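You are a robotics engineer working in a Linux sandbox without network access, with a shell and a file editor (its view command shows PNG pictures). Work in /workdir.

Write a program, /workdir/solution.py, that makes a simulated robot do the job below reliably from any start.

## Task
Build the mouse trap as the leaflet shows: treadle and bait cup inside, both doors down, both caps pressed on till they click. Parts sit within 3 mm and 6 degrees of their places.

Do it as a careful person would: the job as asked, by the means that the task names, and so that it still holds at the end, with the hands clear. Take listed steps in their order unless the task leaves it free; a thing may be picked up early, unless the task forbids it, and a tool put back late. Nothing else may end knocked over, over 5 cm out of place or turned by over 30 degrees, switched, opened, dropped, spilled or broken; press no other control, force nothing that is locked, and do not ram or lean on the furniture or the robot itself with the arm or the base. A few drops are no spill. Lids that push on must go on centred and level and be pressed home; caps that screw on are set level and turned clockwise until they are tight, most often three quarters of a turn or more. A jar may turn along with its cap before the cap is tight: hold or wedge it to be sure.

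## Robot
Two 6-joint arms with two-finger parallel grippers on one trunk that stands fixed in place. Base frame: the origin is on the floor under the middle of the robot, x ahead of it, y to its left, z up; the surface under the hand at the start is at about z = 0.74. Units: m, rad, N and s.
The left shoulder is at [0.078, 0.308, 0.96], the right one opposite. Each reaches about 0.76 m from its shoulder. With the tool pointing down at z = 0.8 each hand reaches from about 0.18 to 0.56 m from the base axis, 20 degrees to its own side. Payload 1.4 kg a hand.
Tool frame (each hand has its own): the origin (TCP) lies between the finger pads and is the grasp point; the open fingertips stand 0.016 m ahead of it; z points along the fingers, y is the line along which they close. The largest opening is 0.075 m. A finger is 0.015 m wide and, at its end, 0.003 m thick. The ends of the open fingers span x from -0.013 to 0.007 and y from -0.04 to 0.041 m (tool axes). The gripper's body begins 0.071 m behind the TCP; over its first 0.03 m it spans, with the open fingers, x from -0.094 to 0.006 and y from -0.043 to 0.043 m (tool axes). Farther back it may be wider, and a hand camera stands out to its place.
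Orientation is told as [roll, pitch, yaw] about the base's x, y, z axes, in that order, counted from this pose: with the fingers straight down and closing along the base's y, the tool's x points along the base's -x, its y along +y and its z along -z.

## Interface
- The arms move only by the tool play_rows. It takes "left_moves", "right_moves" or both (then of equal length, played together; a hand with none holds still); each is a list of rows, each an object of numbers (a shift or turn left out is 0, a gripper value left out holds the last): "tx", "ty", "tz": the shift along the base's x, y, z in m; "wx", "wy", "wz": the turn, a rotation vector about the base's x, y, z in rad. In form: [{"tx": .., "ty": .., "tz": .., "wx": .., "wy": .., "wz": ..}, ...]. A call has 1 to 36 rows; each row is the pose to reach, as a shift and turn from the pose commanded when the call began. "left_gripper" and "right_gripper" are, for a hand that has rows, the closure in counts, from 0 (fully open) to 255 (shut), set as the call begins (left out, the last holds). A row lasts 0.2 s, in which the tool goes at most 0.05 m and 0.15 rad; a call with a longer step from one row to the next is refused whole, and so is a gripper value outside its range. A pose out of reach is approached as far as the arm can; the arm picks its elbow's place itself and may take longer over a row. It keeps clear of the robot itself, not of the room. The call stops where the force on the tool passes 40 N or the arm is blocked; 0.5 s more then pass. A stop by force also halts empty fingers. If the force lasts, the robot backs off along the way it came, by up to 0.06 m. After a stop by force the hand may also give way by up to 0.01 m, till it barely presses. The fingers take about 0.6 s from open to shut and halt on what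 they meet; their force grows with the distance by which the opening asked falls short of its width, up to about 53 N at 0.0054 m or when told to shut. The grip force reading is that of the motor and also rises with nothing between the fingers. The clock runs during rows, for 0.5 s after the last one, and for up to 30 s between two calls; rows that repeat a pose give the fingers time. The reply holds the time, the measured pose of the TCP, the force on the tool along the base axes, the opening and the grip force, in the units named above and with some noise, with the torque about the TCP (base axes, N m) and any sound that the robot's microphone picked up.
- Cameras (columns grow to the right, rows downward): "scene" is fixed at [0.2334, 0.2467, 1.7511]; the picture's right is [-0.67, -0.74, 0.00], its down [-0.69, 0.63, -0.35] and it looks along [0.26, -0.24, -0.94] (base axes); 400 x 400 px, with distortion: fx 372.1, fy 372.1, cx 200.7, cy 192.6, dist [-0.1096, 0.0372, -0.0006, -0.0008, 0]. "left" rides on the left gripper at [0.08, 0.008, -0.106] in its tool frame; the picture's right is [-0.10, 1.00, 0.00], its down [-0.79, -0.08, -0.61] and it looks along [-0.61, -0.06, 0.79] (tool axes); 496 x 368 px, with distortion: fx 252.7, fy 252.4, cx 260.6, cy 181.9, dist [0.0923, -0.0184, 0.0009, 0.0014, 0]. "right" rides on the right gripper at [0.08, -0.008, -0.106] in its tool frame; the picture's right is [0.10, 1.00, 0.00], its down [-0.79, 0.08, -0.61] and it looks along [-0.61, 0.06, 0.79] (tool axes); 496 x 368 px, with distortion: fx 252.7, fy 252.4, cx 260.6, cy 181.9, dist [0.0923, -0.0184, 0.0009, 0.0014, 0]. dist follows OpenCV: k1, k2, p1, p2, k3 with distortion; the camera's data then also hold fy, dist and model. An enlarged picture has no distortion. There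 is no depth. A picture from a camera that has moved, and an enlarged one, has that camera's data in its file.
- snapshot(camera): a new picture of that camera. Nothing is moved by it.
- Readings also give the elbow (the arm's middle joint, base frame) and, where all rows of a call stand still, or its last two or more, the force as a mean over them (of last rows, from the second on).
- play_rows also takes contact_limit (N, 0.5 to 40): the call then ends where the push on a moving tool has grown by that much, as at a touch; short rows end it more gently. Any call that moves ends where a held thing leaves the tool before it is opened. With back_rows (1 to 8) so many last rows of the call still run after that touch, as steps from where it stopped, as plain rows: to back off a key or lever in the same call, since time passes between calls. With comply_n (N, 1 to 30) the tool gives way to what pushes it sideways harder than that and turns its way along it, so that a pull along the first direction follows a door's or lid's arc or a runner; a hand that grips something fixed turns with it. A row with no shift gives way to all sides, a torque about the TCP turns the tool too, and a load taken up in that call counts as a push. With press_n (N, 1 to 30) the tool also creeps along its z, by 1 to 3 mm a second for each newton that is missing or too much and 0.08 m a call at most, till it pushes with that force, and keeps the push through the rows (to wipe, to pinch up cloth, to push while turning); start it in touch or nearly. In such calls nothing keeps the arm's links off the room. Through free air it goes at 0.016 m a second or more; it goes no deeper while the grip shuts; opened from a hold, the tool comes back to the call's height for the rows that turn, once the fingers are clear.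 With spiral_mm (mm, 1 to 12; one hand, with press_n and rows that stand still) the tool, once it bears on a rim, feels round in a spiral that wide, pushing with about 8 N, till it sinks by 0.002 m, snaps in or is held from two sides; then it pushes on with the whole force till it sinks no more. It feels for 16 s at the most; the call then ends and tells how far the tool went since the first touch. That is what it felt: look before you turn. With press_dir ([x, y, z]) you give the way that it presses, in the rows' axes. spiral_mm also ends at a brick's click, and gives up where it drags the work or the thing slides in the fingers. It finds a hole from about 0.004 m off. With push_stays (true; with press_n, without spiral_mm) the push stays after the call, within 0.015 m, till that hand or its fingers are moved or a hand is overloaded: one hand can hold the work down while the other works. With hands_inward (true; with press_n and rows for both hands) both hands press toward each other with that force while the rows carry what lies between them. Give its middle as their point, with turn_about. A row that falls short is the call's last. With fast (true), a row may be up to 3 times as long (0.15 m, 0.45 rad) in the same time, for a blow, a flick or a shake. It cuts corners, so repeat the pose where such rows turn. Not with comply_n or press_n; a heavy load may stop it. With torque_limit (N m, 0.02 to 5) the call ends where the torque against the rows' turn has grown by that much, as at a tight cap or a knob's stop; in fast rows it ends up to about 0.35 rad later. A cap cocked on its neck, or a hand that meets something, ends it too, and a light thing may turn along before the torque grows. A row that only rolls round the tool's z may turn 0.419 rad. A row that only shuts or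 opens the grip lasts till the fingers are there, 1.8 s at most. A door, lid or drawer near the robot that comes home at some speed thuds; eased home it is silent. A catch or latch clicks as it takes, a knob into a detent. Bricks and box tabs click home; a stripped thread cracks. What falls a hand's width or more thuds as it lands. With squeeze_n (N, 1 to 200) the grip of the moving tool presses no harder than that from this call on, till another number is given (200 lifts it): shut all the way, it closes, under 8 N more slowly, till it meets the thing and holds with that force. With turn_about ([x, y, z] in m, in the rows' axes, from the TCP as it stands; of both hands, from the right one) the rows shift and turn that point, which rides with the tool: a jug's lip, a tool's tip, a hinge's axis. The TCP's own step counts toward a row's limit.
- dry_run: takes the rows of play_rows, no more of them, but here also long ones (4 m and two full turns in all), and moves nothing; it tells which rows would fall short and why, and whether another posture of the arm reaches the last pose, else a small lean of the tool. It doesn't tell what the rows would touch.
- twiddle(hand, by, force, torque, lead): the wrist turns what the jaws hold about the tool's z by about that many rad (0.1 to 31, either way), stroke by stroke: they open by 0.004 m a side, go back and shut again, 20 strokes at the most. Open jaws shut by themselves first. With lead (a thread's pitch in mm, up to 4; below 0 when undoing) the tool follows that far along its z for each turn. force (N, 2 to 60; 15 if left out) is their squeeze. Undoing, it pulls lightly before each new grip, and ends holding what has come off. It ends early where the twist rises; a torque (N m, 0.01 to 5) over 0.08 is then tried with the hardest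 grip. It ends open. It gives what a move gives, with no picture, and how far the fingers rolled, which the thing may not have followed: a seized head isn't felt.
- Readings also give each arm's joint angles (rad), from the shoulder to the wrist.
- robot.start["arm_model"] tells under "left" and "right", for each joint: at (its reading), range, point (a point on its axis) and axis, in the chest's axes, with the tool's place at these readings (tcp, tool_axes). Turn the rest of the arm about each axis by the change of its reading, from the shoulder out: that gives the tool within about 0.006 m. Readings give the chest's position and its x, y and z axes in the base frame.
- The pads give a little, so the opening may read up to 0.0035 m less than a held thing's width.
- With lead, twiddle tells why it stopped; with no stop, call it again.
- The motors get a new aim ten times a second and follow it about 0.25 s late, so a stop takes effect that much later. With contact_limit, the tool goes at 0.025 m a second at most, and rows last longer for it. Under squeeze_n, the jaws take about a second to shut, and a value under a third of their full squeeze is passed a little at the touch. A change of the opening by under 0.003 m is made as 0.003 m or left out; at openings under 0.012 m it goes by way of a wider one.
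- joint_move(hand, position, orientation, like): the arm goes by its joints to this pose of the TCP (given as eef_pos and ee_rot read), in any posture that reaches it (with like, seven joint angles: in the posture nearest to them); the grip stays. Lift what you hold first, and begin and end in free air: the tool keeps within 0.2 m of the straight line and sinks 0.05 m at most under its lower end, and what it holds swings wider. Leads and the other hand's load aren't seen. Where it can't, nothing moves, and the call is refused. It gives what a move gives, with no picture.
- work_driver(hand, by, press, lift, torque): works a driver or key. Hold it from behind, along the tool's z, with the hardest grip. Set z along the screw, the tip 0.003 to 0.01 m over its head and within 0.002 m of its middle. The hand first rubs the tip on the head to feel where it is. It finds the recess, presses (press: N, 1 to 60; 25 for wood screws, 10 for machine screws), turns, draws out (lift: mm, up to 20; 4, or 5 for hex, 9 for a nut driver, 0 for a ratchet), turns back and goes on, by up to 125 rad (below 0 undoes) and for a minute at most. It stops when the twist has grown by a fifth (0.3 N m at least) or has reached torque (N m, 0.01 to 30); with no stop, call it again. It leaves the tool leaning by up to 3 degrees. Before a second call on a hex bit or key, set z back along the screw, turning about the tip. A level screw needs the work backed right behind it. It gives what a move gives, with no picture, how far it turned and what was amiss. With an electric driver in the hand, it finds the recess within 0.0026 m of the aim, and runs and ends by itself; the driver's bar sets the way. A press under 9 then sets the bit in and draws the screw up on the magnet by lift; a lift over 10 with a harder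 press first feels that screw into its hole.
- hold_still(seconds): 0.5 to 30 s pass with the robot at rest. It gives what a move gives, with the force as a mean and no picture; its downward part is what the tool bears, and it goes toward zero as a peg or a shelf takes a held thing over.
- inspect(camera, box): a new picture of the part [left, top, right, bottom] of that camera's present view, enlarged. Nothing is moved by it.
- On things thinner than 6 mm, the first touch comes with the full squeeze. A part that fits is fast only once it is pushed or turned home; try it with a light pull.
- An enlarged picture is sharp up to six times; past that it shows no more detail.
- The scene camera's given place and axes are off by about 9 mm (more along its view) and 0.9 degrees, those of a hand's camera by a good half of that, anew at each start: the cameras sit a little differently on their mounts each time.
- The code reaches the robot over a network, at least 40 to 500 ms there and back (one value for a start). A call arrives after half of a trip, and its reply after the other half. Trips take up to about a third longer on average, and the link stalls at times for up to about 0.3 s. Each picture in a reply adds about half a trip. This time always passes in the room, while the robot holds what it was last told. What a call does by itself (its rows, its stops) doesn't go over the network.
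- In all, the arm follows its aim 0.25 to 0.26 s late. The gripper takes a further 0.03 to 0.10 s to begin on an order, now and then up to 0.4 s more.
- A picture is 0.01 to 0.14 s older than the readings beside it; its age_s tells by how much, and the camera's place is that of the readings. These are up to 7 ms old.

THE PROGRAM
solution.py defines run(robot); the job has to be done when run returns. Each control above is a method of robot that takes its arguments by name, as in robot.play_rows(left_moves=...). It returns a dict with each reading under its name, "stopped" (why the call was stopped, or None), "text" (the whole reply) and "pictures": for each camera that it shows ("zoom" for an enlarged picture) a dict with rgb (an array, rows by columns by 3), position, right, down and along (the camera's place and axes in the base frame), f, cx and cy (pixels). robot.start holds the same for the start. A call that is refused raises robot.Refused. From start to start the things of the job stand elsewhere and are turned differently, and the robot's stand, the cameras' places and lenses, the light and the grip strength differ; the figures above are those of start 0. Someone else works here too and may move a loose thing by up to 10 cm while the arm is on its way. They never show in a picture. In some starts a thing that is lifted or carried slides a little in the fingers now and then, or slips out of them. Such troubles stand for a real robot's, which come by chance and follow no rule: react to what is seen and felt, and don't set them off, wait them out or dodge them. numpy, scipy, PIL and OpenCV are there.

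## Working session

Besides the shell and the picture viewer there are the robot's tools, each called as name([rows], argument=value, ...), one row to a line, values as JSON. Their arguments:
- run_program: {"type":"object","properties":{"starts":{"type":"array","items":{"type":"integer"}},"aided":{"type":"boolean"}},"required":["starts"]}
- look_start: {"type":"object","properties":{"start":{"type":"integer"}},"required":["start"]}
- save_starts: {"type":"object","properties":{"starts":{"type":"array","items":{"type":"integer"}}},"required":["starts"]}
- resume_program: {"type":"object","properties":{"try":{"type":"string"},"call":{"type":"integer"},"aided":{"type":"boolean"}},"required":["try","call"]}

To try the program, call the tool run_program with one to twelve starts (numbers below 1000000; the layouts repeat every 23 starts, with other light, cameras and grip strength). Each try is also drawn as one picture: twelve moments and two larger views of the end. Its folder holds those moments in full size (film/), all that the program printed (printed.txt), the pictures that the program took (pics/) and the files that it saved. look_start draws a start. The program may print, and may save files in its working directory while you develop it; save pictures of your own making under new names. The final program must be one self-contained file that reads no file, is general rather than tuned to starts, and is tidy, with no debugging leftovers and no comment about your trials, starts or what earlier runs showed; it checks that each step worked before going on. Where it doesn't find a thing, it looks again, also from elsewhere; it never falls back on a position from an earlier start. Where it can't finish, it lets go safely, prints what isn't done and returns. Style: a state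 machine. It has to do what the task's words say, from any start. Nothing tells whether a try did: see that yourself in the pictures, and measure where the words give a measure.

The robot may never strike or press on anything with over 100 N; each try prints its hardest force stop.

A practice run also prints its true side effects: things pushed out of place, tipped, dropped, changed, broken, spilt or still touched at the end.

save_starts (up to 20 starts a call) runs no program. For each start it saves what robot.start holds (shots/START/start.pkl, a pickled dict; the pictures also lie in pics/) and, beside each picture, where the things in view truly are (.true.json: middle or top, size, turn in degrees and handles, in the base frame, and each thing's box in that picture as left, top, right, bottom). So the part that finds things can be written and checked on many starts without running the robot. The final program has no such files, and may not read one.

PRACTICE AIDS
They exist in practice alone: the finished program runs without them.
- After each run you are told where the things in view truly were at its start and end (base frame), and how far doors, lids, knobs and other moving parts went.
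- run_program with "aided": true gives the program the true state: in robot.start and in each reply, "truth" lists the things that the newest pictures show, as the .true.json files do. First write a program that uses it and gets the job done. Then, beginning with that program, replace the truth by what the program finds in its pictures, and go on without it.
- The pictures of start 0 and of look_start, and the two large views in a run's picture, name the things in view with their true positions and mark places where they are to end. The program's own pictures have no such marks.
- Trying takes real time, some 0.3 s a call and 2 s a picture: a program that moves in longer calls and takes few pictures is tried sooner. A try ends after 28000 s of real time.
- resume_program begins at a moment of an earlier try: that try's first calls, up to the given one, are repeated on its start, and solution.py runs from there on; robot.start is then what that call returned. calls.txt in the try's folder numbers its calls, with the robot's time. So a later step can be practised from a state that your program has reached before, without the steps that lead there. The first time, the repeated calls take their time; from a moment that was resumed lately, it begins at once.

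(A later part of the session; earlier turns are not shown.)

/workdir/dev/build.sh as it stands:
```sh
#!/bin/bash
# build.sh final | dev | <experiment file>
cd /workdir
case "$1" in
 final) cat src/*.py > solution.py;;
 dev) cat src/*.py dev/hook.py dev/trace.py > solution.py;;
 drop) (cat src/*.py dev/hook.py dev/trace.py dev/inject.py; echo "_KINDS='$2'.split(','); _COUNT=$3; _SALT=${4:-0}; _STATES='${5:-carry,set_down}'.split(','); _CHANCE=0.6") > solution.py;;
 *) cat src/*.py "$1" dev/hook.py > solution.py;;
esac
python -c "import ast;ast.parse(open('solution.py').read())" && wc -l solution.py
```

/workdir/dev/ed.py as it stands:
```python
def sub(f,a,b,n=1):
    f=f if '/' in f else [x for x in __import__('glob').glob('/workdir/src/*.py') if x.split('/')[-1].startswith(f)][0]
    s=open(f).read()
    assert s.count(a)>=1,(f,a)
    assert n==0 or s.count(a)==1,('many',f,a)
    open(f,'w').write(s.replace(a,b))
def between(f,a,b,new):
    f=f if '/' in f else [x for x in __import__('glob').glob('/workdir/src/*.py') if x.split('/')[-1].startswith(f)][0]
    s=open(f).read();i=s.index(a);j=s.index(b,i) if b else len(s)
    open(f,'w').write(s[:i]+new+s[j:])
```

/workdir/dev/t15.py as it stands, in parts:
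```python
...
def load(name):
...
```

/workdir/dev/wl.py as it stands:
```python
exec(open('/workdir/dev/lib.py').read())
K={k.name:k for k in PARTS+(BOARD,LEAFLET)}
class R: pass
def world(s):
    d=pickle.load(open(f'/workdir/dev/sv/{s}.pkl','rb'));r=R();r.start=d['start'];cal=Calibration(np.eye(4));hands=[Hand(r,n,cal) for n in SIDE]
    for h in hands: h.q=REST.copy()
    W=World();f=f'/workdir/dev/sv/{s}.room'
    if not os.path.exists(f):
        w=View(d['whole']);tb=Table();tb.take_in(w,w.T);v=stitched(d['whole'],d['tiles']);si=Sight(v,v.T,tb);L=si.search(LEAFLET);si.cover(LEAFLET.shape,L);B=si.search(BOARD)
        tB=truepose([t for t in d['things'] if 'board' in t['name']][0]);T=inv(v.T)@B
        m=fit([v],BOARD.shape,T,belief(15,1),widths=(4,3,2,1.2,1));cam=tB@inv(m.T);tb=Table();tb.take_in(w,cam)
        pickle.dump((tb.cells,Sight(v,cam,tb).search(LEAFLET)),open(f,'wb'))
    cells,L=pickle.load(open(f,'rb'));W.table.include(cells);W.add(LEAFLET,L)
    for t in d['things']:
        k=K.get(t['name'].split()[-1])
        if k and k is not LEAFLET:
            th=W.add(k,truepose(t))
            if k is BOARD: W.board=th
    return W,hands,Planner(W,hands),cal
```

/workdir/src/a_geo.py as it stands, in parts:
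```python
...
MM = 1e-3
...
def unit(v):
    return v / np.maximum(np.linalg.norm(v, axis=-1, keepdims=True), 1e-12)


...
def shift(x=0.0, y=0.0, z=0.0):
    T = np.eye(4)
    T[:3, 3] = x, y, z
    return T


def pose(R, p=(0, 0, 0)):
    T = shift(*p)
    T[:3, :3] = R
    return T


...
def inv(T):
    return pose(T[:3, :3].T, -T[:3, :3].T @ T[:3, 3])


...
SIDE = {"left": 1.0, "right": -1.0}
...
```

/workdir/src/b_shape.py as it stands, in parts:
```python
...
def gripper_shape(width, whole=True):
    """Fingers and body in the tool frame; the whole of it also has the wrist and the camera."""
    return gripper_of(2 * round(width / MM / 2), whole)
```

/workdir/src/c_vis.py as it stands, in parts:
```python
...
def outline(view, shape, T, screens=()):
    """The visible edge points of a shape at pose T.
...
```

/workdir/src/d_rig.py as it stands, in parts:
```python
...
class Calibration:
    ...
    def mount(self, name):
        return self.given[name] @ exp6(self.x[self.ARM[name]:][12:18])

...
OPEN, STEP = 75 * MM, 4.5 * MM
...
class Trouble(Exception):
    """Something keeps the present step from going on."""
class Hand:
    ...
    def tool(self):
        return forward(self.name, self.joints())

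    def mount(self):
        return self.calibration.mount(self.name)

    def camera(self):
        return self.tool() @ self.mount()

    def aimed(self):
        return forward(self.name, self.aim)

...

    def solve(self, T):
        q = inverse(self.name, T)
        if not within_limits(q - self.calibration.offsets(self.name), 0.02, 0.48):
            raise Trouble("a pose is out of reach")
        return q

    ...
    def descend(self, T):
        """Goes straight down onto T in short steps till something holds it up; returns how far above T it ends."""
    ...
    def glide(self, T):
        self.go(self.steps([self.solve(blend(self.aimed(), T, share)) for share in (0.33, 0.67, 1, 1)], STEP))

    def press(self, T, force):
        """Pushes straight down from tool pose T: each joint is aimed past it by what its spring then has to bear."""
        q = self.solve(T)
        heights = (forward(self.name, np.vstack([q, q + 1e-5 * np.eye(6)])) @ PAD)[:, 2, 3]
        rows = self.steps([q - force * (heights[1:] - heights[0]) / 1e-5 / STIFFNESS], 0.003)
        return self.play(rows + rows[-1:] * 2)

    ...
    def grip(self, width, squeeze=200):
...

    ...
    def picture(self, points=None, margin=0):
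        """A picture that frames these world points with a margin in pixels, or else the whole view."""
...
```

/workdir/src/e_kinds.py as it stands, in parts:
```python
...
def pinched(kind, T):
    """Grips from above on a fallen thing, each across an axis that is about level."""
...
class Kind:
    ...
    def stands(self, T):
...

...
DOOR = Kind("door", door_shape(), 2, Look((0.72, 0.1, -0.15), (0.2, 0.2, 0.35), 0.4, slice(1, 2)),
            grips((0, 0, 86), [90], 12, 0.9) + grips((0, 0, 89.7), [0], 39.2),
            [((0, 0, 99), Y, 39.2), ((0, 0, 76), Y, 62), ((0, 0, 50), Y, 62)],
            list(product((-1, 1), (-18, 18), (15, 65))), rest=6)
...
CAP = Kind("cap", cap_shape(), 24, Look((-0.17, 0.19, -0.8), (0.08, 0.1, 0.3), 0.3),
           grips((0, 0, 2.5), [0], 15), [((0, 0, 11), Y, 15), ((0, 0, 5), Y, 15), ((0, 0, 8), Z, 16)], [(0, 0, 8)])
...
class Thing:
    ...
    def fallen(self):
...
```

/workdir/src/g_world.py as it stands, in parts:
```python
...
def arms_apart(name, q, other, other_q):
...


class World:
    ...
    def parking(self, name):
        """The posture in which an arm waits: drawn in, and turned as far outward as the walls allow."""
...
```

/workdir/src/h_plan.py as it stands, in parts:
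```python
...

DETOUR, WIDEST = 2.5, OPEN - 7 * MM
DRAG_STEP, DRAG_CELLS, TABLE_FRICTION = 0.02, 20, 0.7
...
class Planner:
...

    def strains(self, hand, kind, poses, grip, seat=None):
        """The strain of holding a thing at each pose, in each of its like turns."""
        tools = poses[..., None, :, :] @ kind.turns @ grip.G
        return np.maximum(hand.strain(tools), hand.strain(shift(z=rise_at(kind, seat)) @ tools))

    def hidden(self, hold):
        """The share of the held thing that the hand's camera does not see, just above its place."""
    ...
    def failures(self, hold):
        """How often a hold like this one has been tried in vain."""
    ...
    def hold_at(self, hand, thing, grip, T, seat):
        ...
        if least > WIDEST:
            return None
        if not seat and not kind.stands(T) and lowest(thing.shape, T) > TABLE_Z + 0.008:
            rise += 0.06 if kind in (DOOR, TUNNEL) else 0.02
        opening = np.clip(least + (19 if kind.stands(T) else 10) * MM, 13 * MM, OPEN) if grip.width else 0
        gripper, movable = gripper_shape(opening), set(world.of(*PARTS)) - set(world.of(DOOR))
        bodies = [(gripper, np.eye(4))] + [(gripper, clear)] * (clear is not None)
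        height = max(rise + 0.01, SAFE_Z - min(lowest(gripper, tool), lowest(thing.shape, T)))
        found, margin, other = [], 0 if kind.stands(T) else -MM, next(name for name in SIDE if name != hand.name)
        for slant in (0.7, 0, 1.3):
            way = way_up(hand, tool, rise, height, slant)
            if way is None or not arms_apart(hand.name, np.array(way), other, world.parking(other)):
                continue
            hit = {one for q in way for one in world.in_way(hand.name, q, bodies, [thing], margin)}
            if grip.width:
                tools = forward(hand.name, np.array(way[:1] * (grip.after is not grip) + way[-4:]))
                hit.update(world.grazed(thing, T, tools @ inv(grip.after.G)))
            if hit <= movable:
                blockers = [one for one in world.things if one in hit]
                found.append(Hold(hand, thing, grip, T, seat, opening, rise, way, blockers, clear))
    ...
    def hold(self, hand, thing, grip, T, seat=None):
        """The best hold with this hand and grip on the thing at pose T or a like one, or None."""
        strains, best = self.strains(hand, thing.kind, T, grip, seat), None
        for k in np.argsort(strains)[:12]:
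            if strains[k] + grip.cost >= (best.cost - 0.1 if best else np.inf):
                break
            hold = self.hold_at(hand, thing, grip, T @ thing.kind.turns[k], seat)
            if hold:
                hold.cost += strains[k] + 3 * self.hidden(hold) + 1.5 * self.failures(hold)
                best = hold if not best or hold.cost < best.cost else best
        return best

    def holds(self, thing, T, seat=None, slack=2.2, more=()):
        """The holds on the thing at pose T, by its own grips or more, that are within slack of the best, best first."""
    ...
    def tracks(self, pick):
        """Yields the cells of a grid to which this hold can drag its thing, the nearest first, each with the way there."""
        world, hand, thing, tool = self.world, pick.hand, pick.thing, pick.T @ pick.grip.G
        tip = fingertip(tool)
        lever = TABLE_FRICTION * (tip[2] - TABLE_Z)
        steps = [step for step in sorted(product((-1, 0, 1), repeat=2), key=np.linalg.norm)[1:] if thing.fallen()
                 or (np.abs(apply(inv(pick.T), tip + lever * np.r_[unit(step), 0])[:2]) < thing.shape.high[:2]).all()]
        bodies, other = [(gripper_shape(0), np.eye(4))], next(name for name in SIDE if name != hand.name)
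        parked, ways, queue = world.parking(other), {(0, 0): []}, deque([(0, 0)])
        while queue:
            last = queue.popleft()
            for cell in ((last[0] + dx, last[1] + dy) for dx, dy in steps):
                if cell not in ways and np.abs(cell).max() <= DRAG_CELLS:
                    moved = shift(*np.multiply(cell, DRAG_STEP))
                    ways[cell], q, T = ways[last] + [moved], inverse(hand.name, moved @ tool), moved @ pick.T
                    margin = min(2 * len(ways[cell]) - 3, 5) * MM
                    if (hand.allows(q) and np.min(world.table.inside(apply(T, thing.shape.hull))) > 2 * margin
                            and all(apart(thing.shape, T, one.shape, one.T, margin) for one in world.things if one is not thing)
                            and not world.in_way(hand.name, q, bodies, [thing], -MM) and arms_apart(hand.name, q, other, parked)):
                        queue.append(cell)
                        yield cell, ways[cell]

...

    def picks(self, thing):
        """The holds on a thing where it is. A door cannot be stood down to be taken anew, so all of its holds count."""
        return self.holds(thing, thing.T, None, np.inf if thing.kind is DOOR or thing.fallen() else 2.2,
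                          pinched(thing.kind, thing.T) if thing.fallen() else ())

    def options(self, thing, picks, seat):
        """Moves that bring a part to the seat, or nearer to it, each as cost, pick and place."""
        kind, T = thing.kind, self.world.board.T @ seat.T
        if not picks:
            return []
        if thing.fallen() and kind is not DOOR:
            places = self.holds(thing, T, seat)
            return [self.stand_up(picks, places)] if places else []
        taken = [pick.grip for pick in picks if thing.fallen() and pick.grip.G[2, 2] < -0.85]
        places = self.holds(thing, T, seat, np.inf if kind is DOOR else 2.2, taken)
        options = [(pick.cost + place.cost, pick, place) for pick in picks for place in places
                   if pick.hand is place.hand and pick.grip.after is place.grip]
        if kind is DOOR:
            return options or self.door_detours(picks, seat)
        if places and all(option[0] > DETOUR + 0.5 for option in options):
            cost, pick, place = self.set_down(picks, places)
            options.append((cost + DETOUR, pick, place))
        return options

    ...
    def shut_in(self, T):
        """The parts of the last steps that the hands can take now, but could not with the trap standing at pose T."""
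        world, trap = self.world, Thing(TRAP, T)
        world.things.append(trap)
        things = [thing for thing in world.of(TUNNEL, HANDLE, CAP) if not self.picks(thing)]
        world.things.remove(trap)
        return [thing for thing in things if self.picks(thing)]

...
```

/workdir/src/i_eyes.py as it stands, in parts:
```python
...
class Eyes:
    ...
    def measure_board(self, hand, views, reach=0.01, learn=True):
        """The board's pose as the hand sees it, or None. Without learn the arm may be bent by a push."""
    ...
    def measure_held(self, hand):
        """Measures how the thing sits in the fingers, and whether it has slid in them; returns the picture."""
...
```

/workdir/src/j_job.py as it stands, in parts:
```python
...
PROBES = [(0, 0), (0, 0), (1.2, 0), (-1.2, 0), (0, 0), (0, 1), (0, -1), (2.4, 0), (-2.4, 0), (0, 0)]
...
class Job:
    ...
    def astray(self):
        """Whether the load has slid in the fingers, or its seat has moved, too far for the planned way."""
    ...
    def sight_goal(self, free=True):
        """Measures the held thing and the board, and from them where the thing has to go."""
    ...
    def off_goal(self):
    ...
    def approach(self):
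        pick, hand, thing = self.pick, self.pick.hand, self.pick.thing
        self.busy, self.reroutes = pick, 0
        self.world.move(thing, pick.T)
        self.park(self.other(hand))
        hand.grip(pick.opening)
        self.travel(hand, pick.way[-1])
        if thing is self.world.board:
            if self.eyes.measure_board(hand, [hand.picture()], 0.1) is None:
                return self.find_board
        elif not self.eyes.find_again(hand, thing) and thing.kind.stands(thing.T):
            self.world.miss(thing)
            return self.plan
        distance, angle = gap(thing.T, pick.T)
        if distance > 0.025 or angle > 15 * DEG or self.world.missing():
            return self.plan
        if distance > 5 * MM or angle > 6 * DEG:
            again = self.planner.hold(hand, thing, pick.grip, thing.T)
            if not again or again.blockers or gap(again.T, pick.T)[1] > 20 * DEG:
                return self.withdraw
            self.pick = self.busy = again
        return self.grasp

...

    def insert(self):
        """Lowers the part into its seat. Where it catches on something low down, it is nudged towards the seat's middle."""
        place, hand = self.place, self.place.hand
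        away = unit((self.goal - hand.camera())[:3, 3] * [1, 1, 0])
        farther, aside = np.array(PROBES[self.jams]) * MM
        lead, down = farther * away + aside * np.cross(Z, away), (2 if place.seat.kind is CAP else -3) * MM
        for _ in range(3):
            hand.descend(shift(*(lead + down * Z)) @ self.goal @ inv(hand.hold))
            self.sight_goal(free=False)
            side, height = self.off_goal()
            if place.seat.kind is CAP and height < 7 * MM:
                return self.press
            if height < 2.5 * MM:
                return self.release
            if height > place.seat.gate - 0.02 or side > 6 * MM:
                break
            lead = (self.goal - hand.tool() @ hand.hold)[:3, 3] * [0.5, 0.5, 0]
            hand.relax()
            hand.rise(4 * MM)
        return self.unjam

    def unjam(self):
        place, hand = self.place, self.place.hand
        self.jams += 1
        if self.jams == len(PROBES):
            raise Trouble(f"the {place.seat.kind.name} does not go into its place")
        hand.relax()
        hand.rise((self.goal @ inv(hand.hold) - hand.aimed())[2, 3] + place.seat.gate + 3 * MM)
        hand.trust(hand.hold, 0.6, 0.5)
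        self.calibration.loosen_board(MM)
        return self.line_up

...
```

```bash
cd /workdir/dev; cat > e1.py <<'E'
from ed import *
sub('d','''    def solve(self, T):''','''    def sees_little(self, thing, tool, load, hold):
        """From 0 to 1, how far the camera falls short of a good view of a thing, past a load, from this tool pose."""
        back = inv(self.mount())
        edges = outline(self.lens, thing.shape, back @ inv(tool) @ thing.T, [(load.shape, back @ hold, MM)])[0]
        return max(1 - len(edges) / 120, 0)

    def solve(self, T):''')
sub('h','''                hold.cost += strains[k] + 3 * self.hidden(hold) + 1.5 * self.failures(hold)
''','''                hold.cost += strains[k] + 3 * self.hidden(hold) + 1.5 * self.failures(hold)
                if seat:
                    hold.cost += 2 * hand.sees_little(self.world.board, shift(z=hold.rise) @ hold.T @ grip.G, thing, inv(grip.G))
''')
sub('j','''        if self.eyes.measure_board(hand, [hand.picture()], 0.1) is None:
            raise Trouble("the board is not seen")
        self.eyes.measure_held(hand)
        if self.astray():''','''        if (self.eyes.measure_board(hand, [hand.picture()], 0.1) is None
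                and hand.sees_little(self.world.board, hand.tool(), hand.load, hand.hold) < 0.5):
            raise Trouble("the board is not seen")
        self.eyes.measure_held(hand)
        if self.astray():''')
between('j','''    def insert(self):''','''    def unjam(self):''','''    def insert(self):
        """Lowers the part into its seat. Where it catches on something low down, it is slid about till it sinks."""
        place, hand = self.place, self.place.hand
        away = unit((self.goal - hand.camera())[:3, 3] * [1, 1, 0])
        farther, aside = np.array(PROBES[self.jams]) * MM
        lead, down = farther * away + aside * np.cross(Z, away), (2 if place.seat.kind is CAP else -3) * MM
        for tries_left in 2, 1, 0:
            hand.descend(shift(*(lead + down * Z)) @ self.goal @ inv(hand.hold))
            self.sight_goal(free=False)
            side, height = self.off_goal()
            if place.seat.kind is CAP and height < 7 * MM:
                return self.press
            if height < 2.5 * MM:
                return self.release
            if height > place.seat.gate - 0.02 or side > 6 * MM or not tries_left:
                return self.unjam
            hand.feel(-np.copysign(1, (inv(self.goal) @ hand.tool() @ hand.hold)[1, 3]) * self.goal[:3, 1])

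''')
sub('d','''    def press(self, T, force):''','''    def feel(self, way):
        """Keeps up the present push and slides along this direction and against it, till the hand sinks."""
        start, level = self.aimed(), self.tool()[2, 3]
        for distance in 3, 5, 7, 0, -3, -5, -7:
            self.glide(shift(*distance * MM * way) @ start)
            if self.tool()[2, 3] < level - 2 * MM:
                break

    def press(self, T, force):''')
E
PYTHONPATH=. python e1.py; cat a.txt
```

```text
(no output)
```

```bash
cd /workdir/dev; pkill -f t12.py; (python t12.py none 0 21 12 > a.txt 2>&1 &); timeout 500 python t12.py none 0 10 13; cat a.txt
```

```text
10 217s  cap:R36h28> tre:R0h43 cup:R24h34 gui:L36h32 gui:L46h49 tun:R36h112 doo:R12h116 doo:R24h62 han:R0h81 cap:R12h118 cap:R12h96
13 125s  cup:L12h23> cap:R12h25> boa:L5h22> tre:R12h40 cup:L12h50 gui:L12h21 gui:L12h49 tun:L29h19> tun:L12h27 doo:R12h58 doo:R36h57 han:R12h72 cap:R12h24 cap:R24h36
21 277s  han:R12h24> boa:L30h37> tre:L24h48 cup:R12h36 gui:L24h49 gui:L12h19> gui:R12h108 tun:L21h19> tun:L36h21 doo:R24h118 doo:R24h94 han:R12h62 cap:R12h112 cap:R36h89
```

```bash
cd /workdir/dev; timeout 560 python -m cProfile -o /tmp/prof t12.py none 0 10; python - <<'E'
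import pstats
p=pstats.Stats('/tmp/prof');p.sort_stats('cumulative')
for (f,l,n),(cc,nc,tt,ct,_) in sorted(p.stats.items(),key=lambda x:-x[1][3])[:38]:
    if 'src/' in f: print('%-22s %7d tt%6.1f ct%6.1f'%(n,nc,tt,ct))
E
cat a.txt
```

```text
10 186s  cap:R36h28> tre:R0h43 cup:R24h34 gui:L36h32 gui:L46h49 tun:R36h112 doo:R12h116 doo:R24h62 han:R0h81 cap:R12h118 cap:R12h96
next_move                   11 tt   0.0 ct 181.5
holds                       78 tt   0.0 ct 179.5
hold                      1906 tt   0.1 ct 177.7
hold_at                   3953 tt   0.9 ct 170.2
picks                       59 tt   0.0 ct 148.7
early_move                  11 tt   0.0 ct 126.1
shut_in                     11 tt   0.0 ct 123.9
in_way                   70040 tt   7.7 ct 115.8
apart                   604381 tt  23.7 ct  94.0
<genexpr>               449267 tt   0.5 ct  73.3
part_move                   10 tt   0.0 ct  52.2
options                     19 tt   0.0 ct  31.0
way_up                    9311 tt   6.7 ct  26.5
grazed                    9520 tt   0.2 ct  21.8
apply                  1335715 tt  21.4 ct  21.7
<genexpr>               465478 tt   0.4 ct  21.2
distance                168711 tt   6.7 ct  17.6
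balls                    88472 tt   6.2 ct  16.9
links                   167902 tt   5.7 ct  16.9
inverse                  85118 tt   7.2 ct  13.2
parking                   8817 tt   0.1 ct  12.7
shift                  2727793 tt   3.8 ct  12.4
<genexpr>                17634 tt   0.1 ct  11.9
inv                     941807 tt   4.6 ct  11.9
forward                  78985 tt   0.1 ct   8.9
21 277s  han:R12h24> boa:L30h37> tre:L24h48 cup:R12h36 gui:L24h49 gui:L12h19> gui:R12h108 tun:L21h19> tun:L36h21 doo:R24h118 doo:R24h94 han:R12h62 cap:R12h112 cap:R36h89
12 145s  boa:R30h30> tre:L0h20> tre:L12h41 cup:L24h30 gui:L12h43 gui:L36h39 tun:L21h19> tun:L12h24 doo:R24h110 doo:R24h70 han:R48(2.9,2.5)h57> han:R12h58 cap:R12h91 cap:R12h39
```

```bash
cd /workdir/dev; cat > e1.py <<'E'
from ed import *
between('h','''    def picks(self, thing):''','''    def options(self''','''    def picks(self, thing, slack=None):
        """The holds on a thing where it is. A door cannot be stood down to be taken anew, so all of its holds count."""
        slack = slack or (np.inf if thing.kind is DOOR or thing.fallen() else 2.2)
        return self.holds(thing, thing.T, None, slack, pinched(thing.kind, thing.T) if thing.fallen() else ())

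''')
sub('h','if not self.picks(thing)]','if not self.picks(thing, ANY_ONE)]')
sub('h','in things if self.picks(thing)]','in things if self.picks(thing, ANY_ONE)]')
sub('h','DETOUR, WIDEST = 2.5, OPEN - 7 * MM','DETOUR, ANY_ONE, WIDEST = 2.5, -100, OPEN - 7 * MM')
sub('h','''        found, margin, other = [], 0 if kind.stands(T) else -MM, next(name for name in SIDE if name != hand.name)
''','''        found, margin = [], 0 if kind.stands(T) else -MM
''')
sub('h','''not arms_apart(hand.name, np.array(way), other, world.parking(other)):''','''not self.clear_of_other(hand, np.array(way)):''')
sub('h','''        bodies, other = [(gripper_shape(0), np.eye(4))], next(name for name in SIDE if name != hand.name)
        parked, ways, queue = world.parking(other), {(0, 0): []}, deque([(0, 0)])
''','''        bodies, ways, queue = [(gripper_shape(0), np.eye(4))], {(0, 0): []}, deque([(0, 0)])
''')
sub('h','arms_apart(hand.name, q, other, parked)','self.clear_of_other(hand, q)')
sub('h','''    def strains(self, hand,''','''    def clear_of_other(self, hand, q):
        other = next(name for name in SIDE if name != hand.name)
        return arms_apart(hand.name, q, other, self.world.parking(other))

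    def strains(self, hand,''')
E
PYTHONPATH=. python e1.py; grep -n "parking" ../src/*.py; sed -n 1,60p ../src/a_geo.py
```

```text
../src/g_world.py:124:    def parking(self, name):
../src/h_plan.py:94:        return arms_apart(hand.name, q, other, self.world.parking(other))
../src/j_job.py:88:            posture = self.world.parking(hand.name)
"""Builds the mouse trap of the leaflet with two arms.

Every thing has a small solid model. The scene camera finds the things, the hand cameras measure them by
laying the models' edges on the pictures, and views of the board calibrate both arms as the work goes on.
A state machine plans each step, carries it out under the hand's camera and checks it before the next.
"""
from collections import deque
from contextlib import suppress
from copy import copy
from functools import lru_cache
from itertools import islice, product

import cv2
import numpy as np
from scipy.ndimage import gaussian_filter
from scipy.spatial import ConvexHull
from scipy.spatial.transform import Rotation

MM = 1e-3
DEG = np.pi / 180
TABLE_Z = 0.74


# ---------------------------------------------------------------- poses

def unit(v):
    return v / np.maximum(np.linalg.norm(v, axis=-1, keepdims=True), 1e-12)


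def turn(axis, angle):
    """Pose (or stack of poses) that turns about axis 0, 1 or 2."""
    c, s = np.cos(angle), np.sin(angle)
    i, j = (axis + 1) % 3, (axis + 2) % 3
    T = np.zeros(np.shape(angle) + (4, 4))
    T[..., axis, axis] = T[..., 3, 3] = 1
    T[..., i, i], T[..., i, j], T[..., j, i], T[..., j, j] = c, -s, s, c
    return T


def shift(x=0.0, y=0.0, z=0.0):
    T = np.eye(4)
    T[:3, 3] = x, y, z
    return T


def pose(R, p=(0, 0, 0)):
    T = shift(*p)
    T[:3, :3] = R
    return T


def flat(x, y, z, yaw):
    return shift(x, y, z) @ turn(2, yaw)


def yaw_of(T):
    return np.arctan2(T[1, 0] - T[0, 1], T[0, 0] + T[1, 1])


def inv(T):
```

```bash
cd /workdir/dev; (python t12.py none 0 0 1 2 3 4 5 6 7 8 9 11 > a.txt 2>&1 &); (python t12.py none 0 10 14 15 16 17 18 19 20 22 21 > b.txt 2>&1 &); sleep 575; cat a.txt b.txt
```

```text
0 60s  tre:L12h40> cup:R12h60> boa:L30h20> tre:L12h60 cup:R12h61 gui:L12h21 gui:L36h24 tun:L24h41 doo:R24h111 doo:R24h87 han:R12h73 cap:R12h48 cap:R24h88
1 62s  han:R12h20> boa:L30h19> tre:L36h20> tre:L24h36 cup:L12h36 gui:L12h66 gui:L36h40 tun:L21h18> tun:L24h27 doo:R24h110 doo:R24h111 han:R12h53 cap:R12h119 cap:R24h120
2 79s  han:R12h19> boa:R30h39> tre:R0h36 cup:R12h36 gui:L24h36 gui:R46h70 tun:L21h18> tun:R24h98 doo:R24h108 doo:R24h81 han:R12h90 cap:R12h62 cap:R12h52
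3 67s  cap:R12h21> boa:L30h20> tre:R0h51 cup:L12h81 gui:L12h23 gui:L12h81 tun:L12h36 doo:R12h60 doo:R24h54 han:R12h106 cap:R12h30 cap:R12h58
4 77s  tre:R24h43 cup:L24h22 gui:L24h69 gui:L54h77 tun:L55(2.9,0.0)h19> tun:L36h85 doo:R24h60 doo:R24h66 han:R42(2.7,2.2)h94 cap:R12h75 cap:R12h116
5 107s  han:R12h24> boa:R30h38> tre:L12h36 cup:L24h60 gui:L12h23 gui:L36h88 tun:L24h36 doo:R0h111 doo:R24h62 han:R12h59 cap:R12h96 cap:R12h126
6 46s  cap:R12h39> cap:R12h25> boa:L5h30> tre:L24h88 cup:R46h80 gui:L12h62 gui:L36h86 tun:L24h36 doo:R24h116 doo:R24h106 han:L24h92 cap:R12h72 cap:R12h54
7 38s  tre:L36h20> tre:R12h50 cup:R12h36 gui:R12h85 gui:L54(2.8,1.9)h20> gui:R12h80 tun:R24h113 doo:R0h62 doo:R24h83 han:R12h53 cap:R12h58 cap:R12h55
10 55s  cap:R36h28> tre:R0h43 cup:R24h34 gui:L36h32 gui:L46h49 tun:R36h112 doo:R12h116 doo:R24h62 han:R0h81 cap:R12h118 cap:R12h96
14 46s  han:R12h20> cap:L12h36> boa:L30h20> tre:L24h36 cup:L24h32 gui:L12h53 gui:L54h25 tun:L36h23 doo:R24h93 doo:R24h107 han:R12h49 cap:R12h103 cap:L24h22
15 78s  tre:L12h20> boa:L5h25> tre:L12h101 cup:L0h61 gui:L12h69 gui:L12h33 tun:L12h23 doo:R0h71 doo:R24h62 han:R12h114 cap:L12h102 cap:L12h84
16 50s  cap:R12h22> boa:L30h40> tre:L24h40 cup:L12h22 gui:L12h22 gui:L36h64 tun:L24h22 doo:R24h96 doo:R24h99 han:L46(3.4,1.1)h83 cap:R12h81 cap:R12h121
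17 70s  boa:R30h22> tre:R12h45 cup:L36h43 gui:L12h64 gui:L12h20> gui:R12h112 tun:L36h24 doo:R24h116 doo:R24h109 han:R12h119 cap:L24h72 cap:R12h58
18 46s  cap:R12h31> boa:R30h68> tre:R0h51 cup:R12h36 gui:L36h44 gui:L46h20 DRAG:r66/2[-0.04  0.  ]r66 DRAG:l55/7[-0.14  0.  ]r55 tun:R29h45> tun:R12h100 doo:R0h62 doo:R24h56 han:R12h114 cap:R12h52 cap:R12h130
19 35s  boa:L30h36> tre:L46h59 cup:R12h40 gui:L36h35 gui:L12h20> gui:R12h111 tun:L46h40 doo:R24h106 doo:R24h110 han:R24h108 cap:R12h110 cap:L36h36
20 83s  boa:L5h20> tre:L12h35 cup:L12h23 gui:L12h19 gui:L36h84 tun:L15h18> tun:L12h30 doo:R24h111 doo:R24h97 han:R0h111 cap:L12h104 cap:R12h61
22 39s  tre:R12h20> cap:R12h20> boa:L5h20> tre:R12h31 cup:L36h21 gui:L12h34 gui:L36h22 tun:L36h22 doo:R24h116 doo:R24h106 han:R12h112 cap:R12h102 cap:L12h36
21 50s  han:R12h24> boa:L30h37> tre:L24h48 cup:R12h36 gui:L24h49 gui:L12h19> gui:R12h108 tun:L21h19> tun:L36h21 doo:R24h118 doo:R24h94 han:R12h62 cap:R12h112 cap:R36h89
```

```bash
cd /workdir/dev; for i in $(seq 57); do pgrep -f t12.py >/dev/null || break; sleep 10; done; tail -n +7 a.txt; tail -n +6 b.txt
```

```text
6 46s  cap:R12h39> cap:R12h25> boa:L5h30> tre:L24h88 cup:R46h80 gui:L12h62 gui:L36h86 tun:L24h36 doo:R24h116 doo:R24h106 han:L24h92 cap:R12h72 cap:R12h54
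7 38s  tre:L36h20> tre:R12h50 cup:R12h36 gui:R12h85 gui:L54(2.8,1.9)h20> gui:R12h80 tun:R24h113 doo:R0h62 doo:R24h83 han:R12h53 cap:R12h58 cap:R12h55
8 98s  boa:L30h28> tun:L24h21> tre:L54h67> tre:R12h47 cup:R12h47 gui:L12h80 gui:L12h27> gui:R46h111 tun:L12h36 doo:R24h119 doo:R24h114 han:R24h105 cap:R24h48 cap:L24h102
9 34s  han:R12h23> boa:L30h25> tre:L24h21 cup:L12h36 gui:L12h45 gui:L36h36 tun:L36h23 doo:R24h116 doo:R24h106 han:R12h52 cap:R12h87 cap:L12h57
11 44s  han:R24h41> cap:R12h39> boa:L30h42> tre:L24h24 cup:R12h52 gui:L12h23 gui:L36h23 tun:L36h60 doo:R24h116 doo:R24h98 han:R12h50 cap:R12h100 cap:R12h120
18 46s  cap:R12h31> boa:R30h68> tre:R0h51 cup:R12h36 gui:L36h44 gui:L46h20 DRAG:r66/2[-0.04  0.  ]r66 DRAG:l55/7[-0.14  0.  ]r55 tun:R29h45> tun:R12h100 doo:R0h62 doo:R24h56 han:R12h114 cap:R12h52 cap:R12h130
19 35s  boa:L30h36> tre:L46h59 cup:R12h40 gui:L36h35 gui:L12h20> gui:R12h111 tun:L46h40 doo:R24h106 doo:R24h110 han:R24h108 cap:R12h110 cap:L36h36
20 83s  boa:L5h20> tre:L12h35 cup:L12h23 gui:L12h19 gui:L36h84 tun:L15h18> tun:L12h30 doo:R24h111 doo:R24h97 han:R0h111 cap:L12h104 cap:R12h61
22 39s  tre:R12h20> cap:R12h20> boa:L5h20> tre:R12h31 cup:L36h21 gui:L12h34 gui:L36h22 tun:L36h22 doo:R24h116 doo:R24h106 han:R12h112 cap:R12h102 cap:L12h36
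21 50s  han:R12h24> boa:L30h37> tre:L24h48 cup:R12h36 gui:L24h49 gui:L12h19> gui:R12h108 tun:L21h19> tun:L36h21 doo:R24h118 doo:R24h94 han:R12h62 cap:R12h112 cap:R36h89
```

```bash
cd /workdir; dev/build.sh dev
```

```text
3110 solution.py
```

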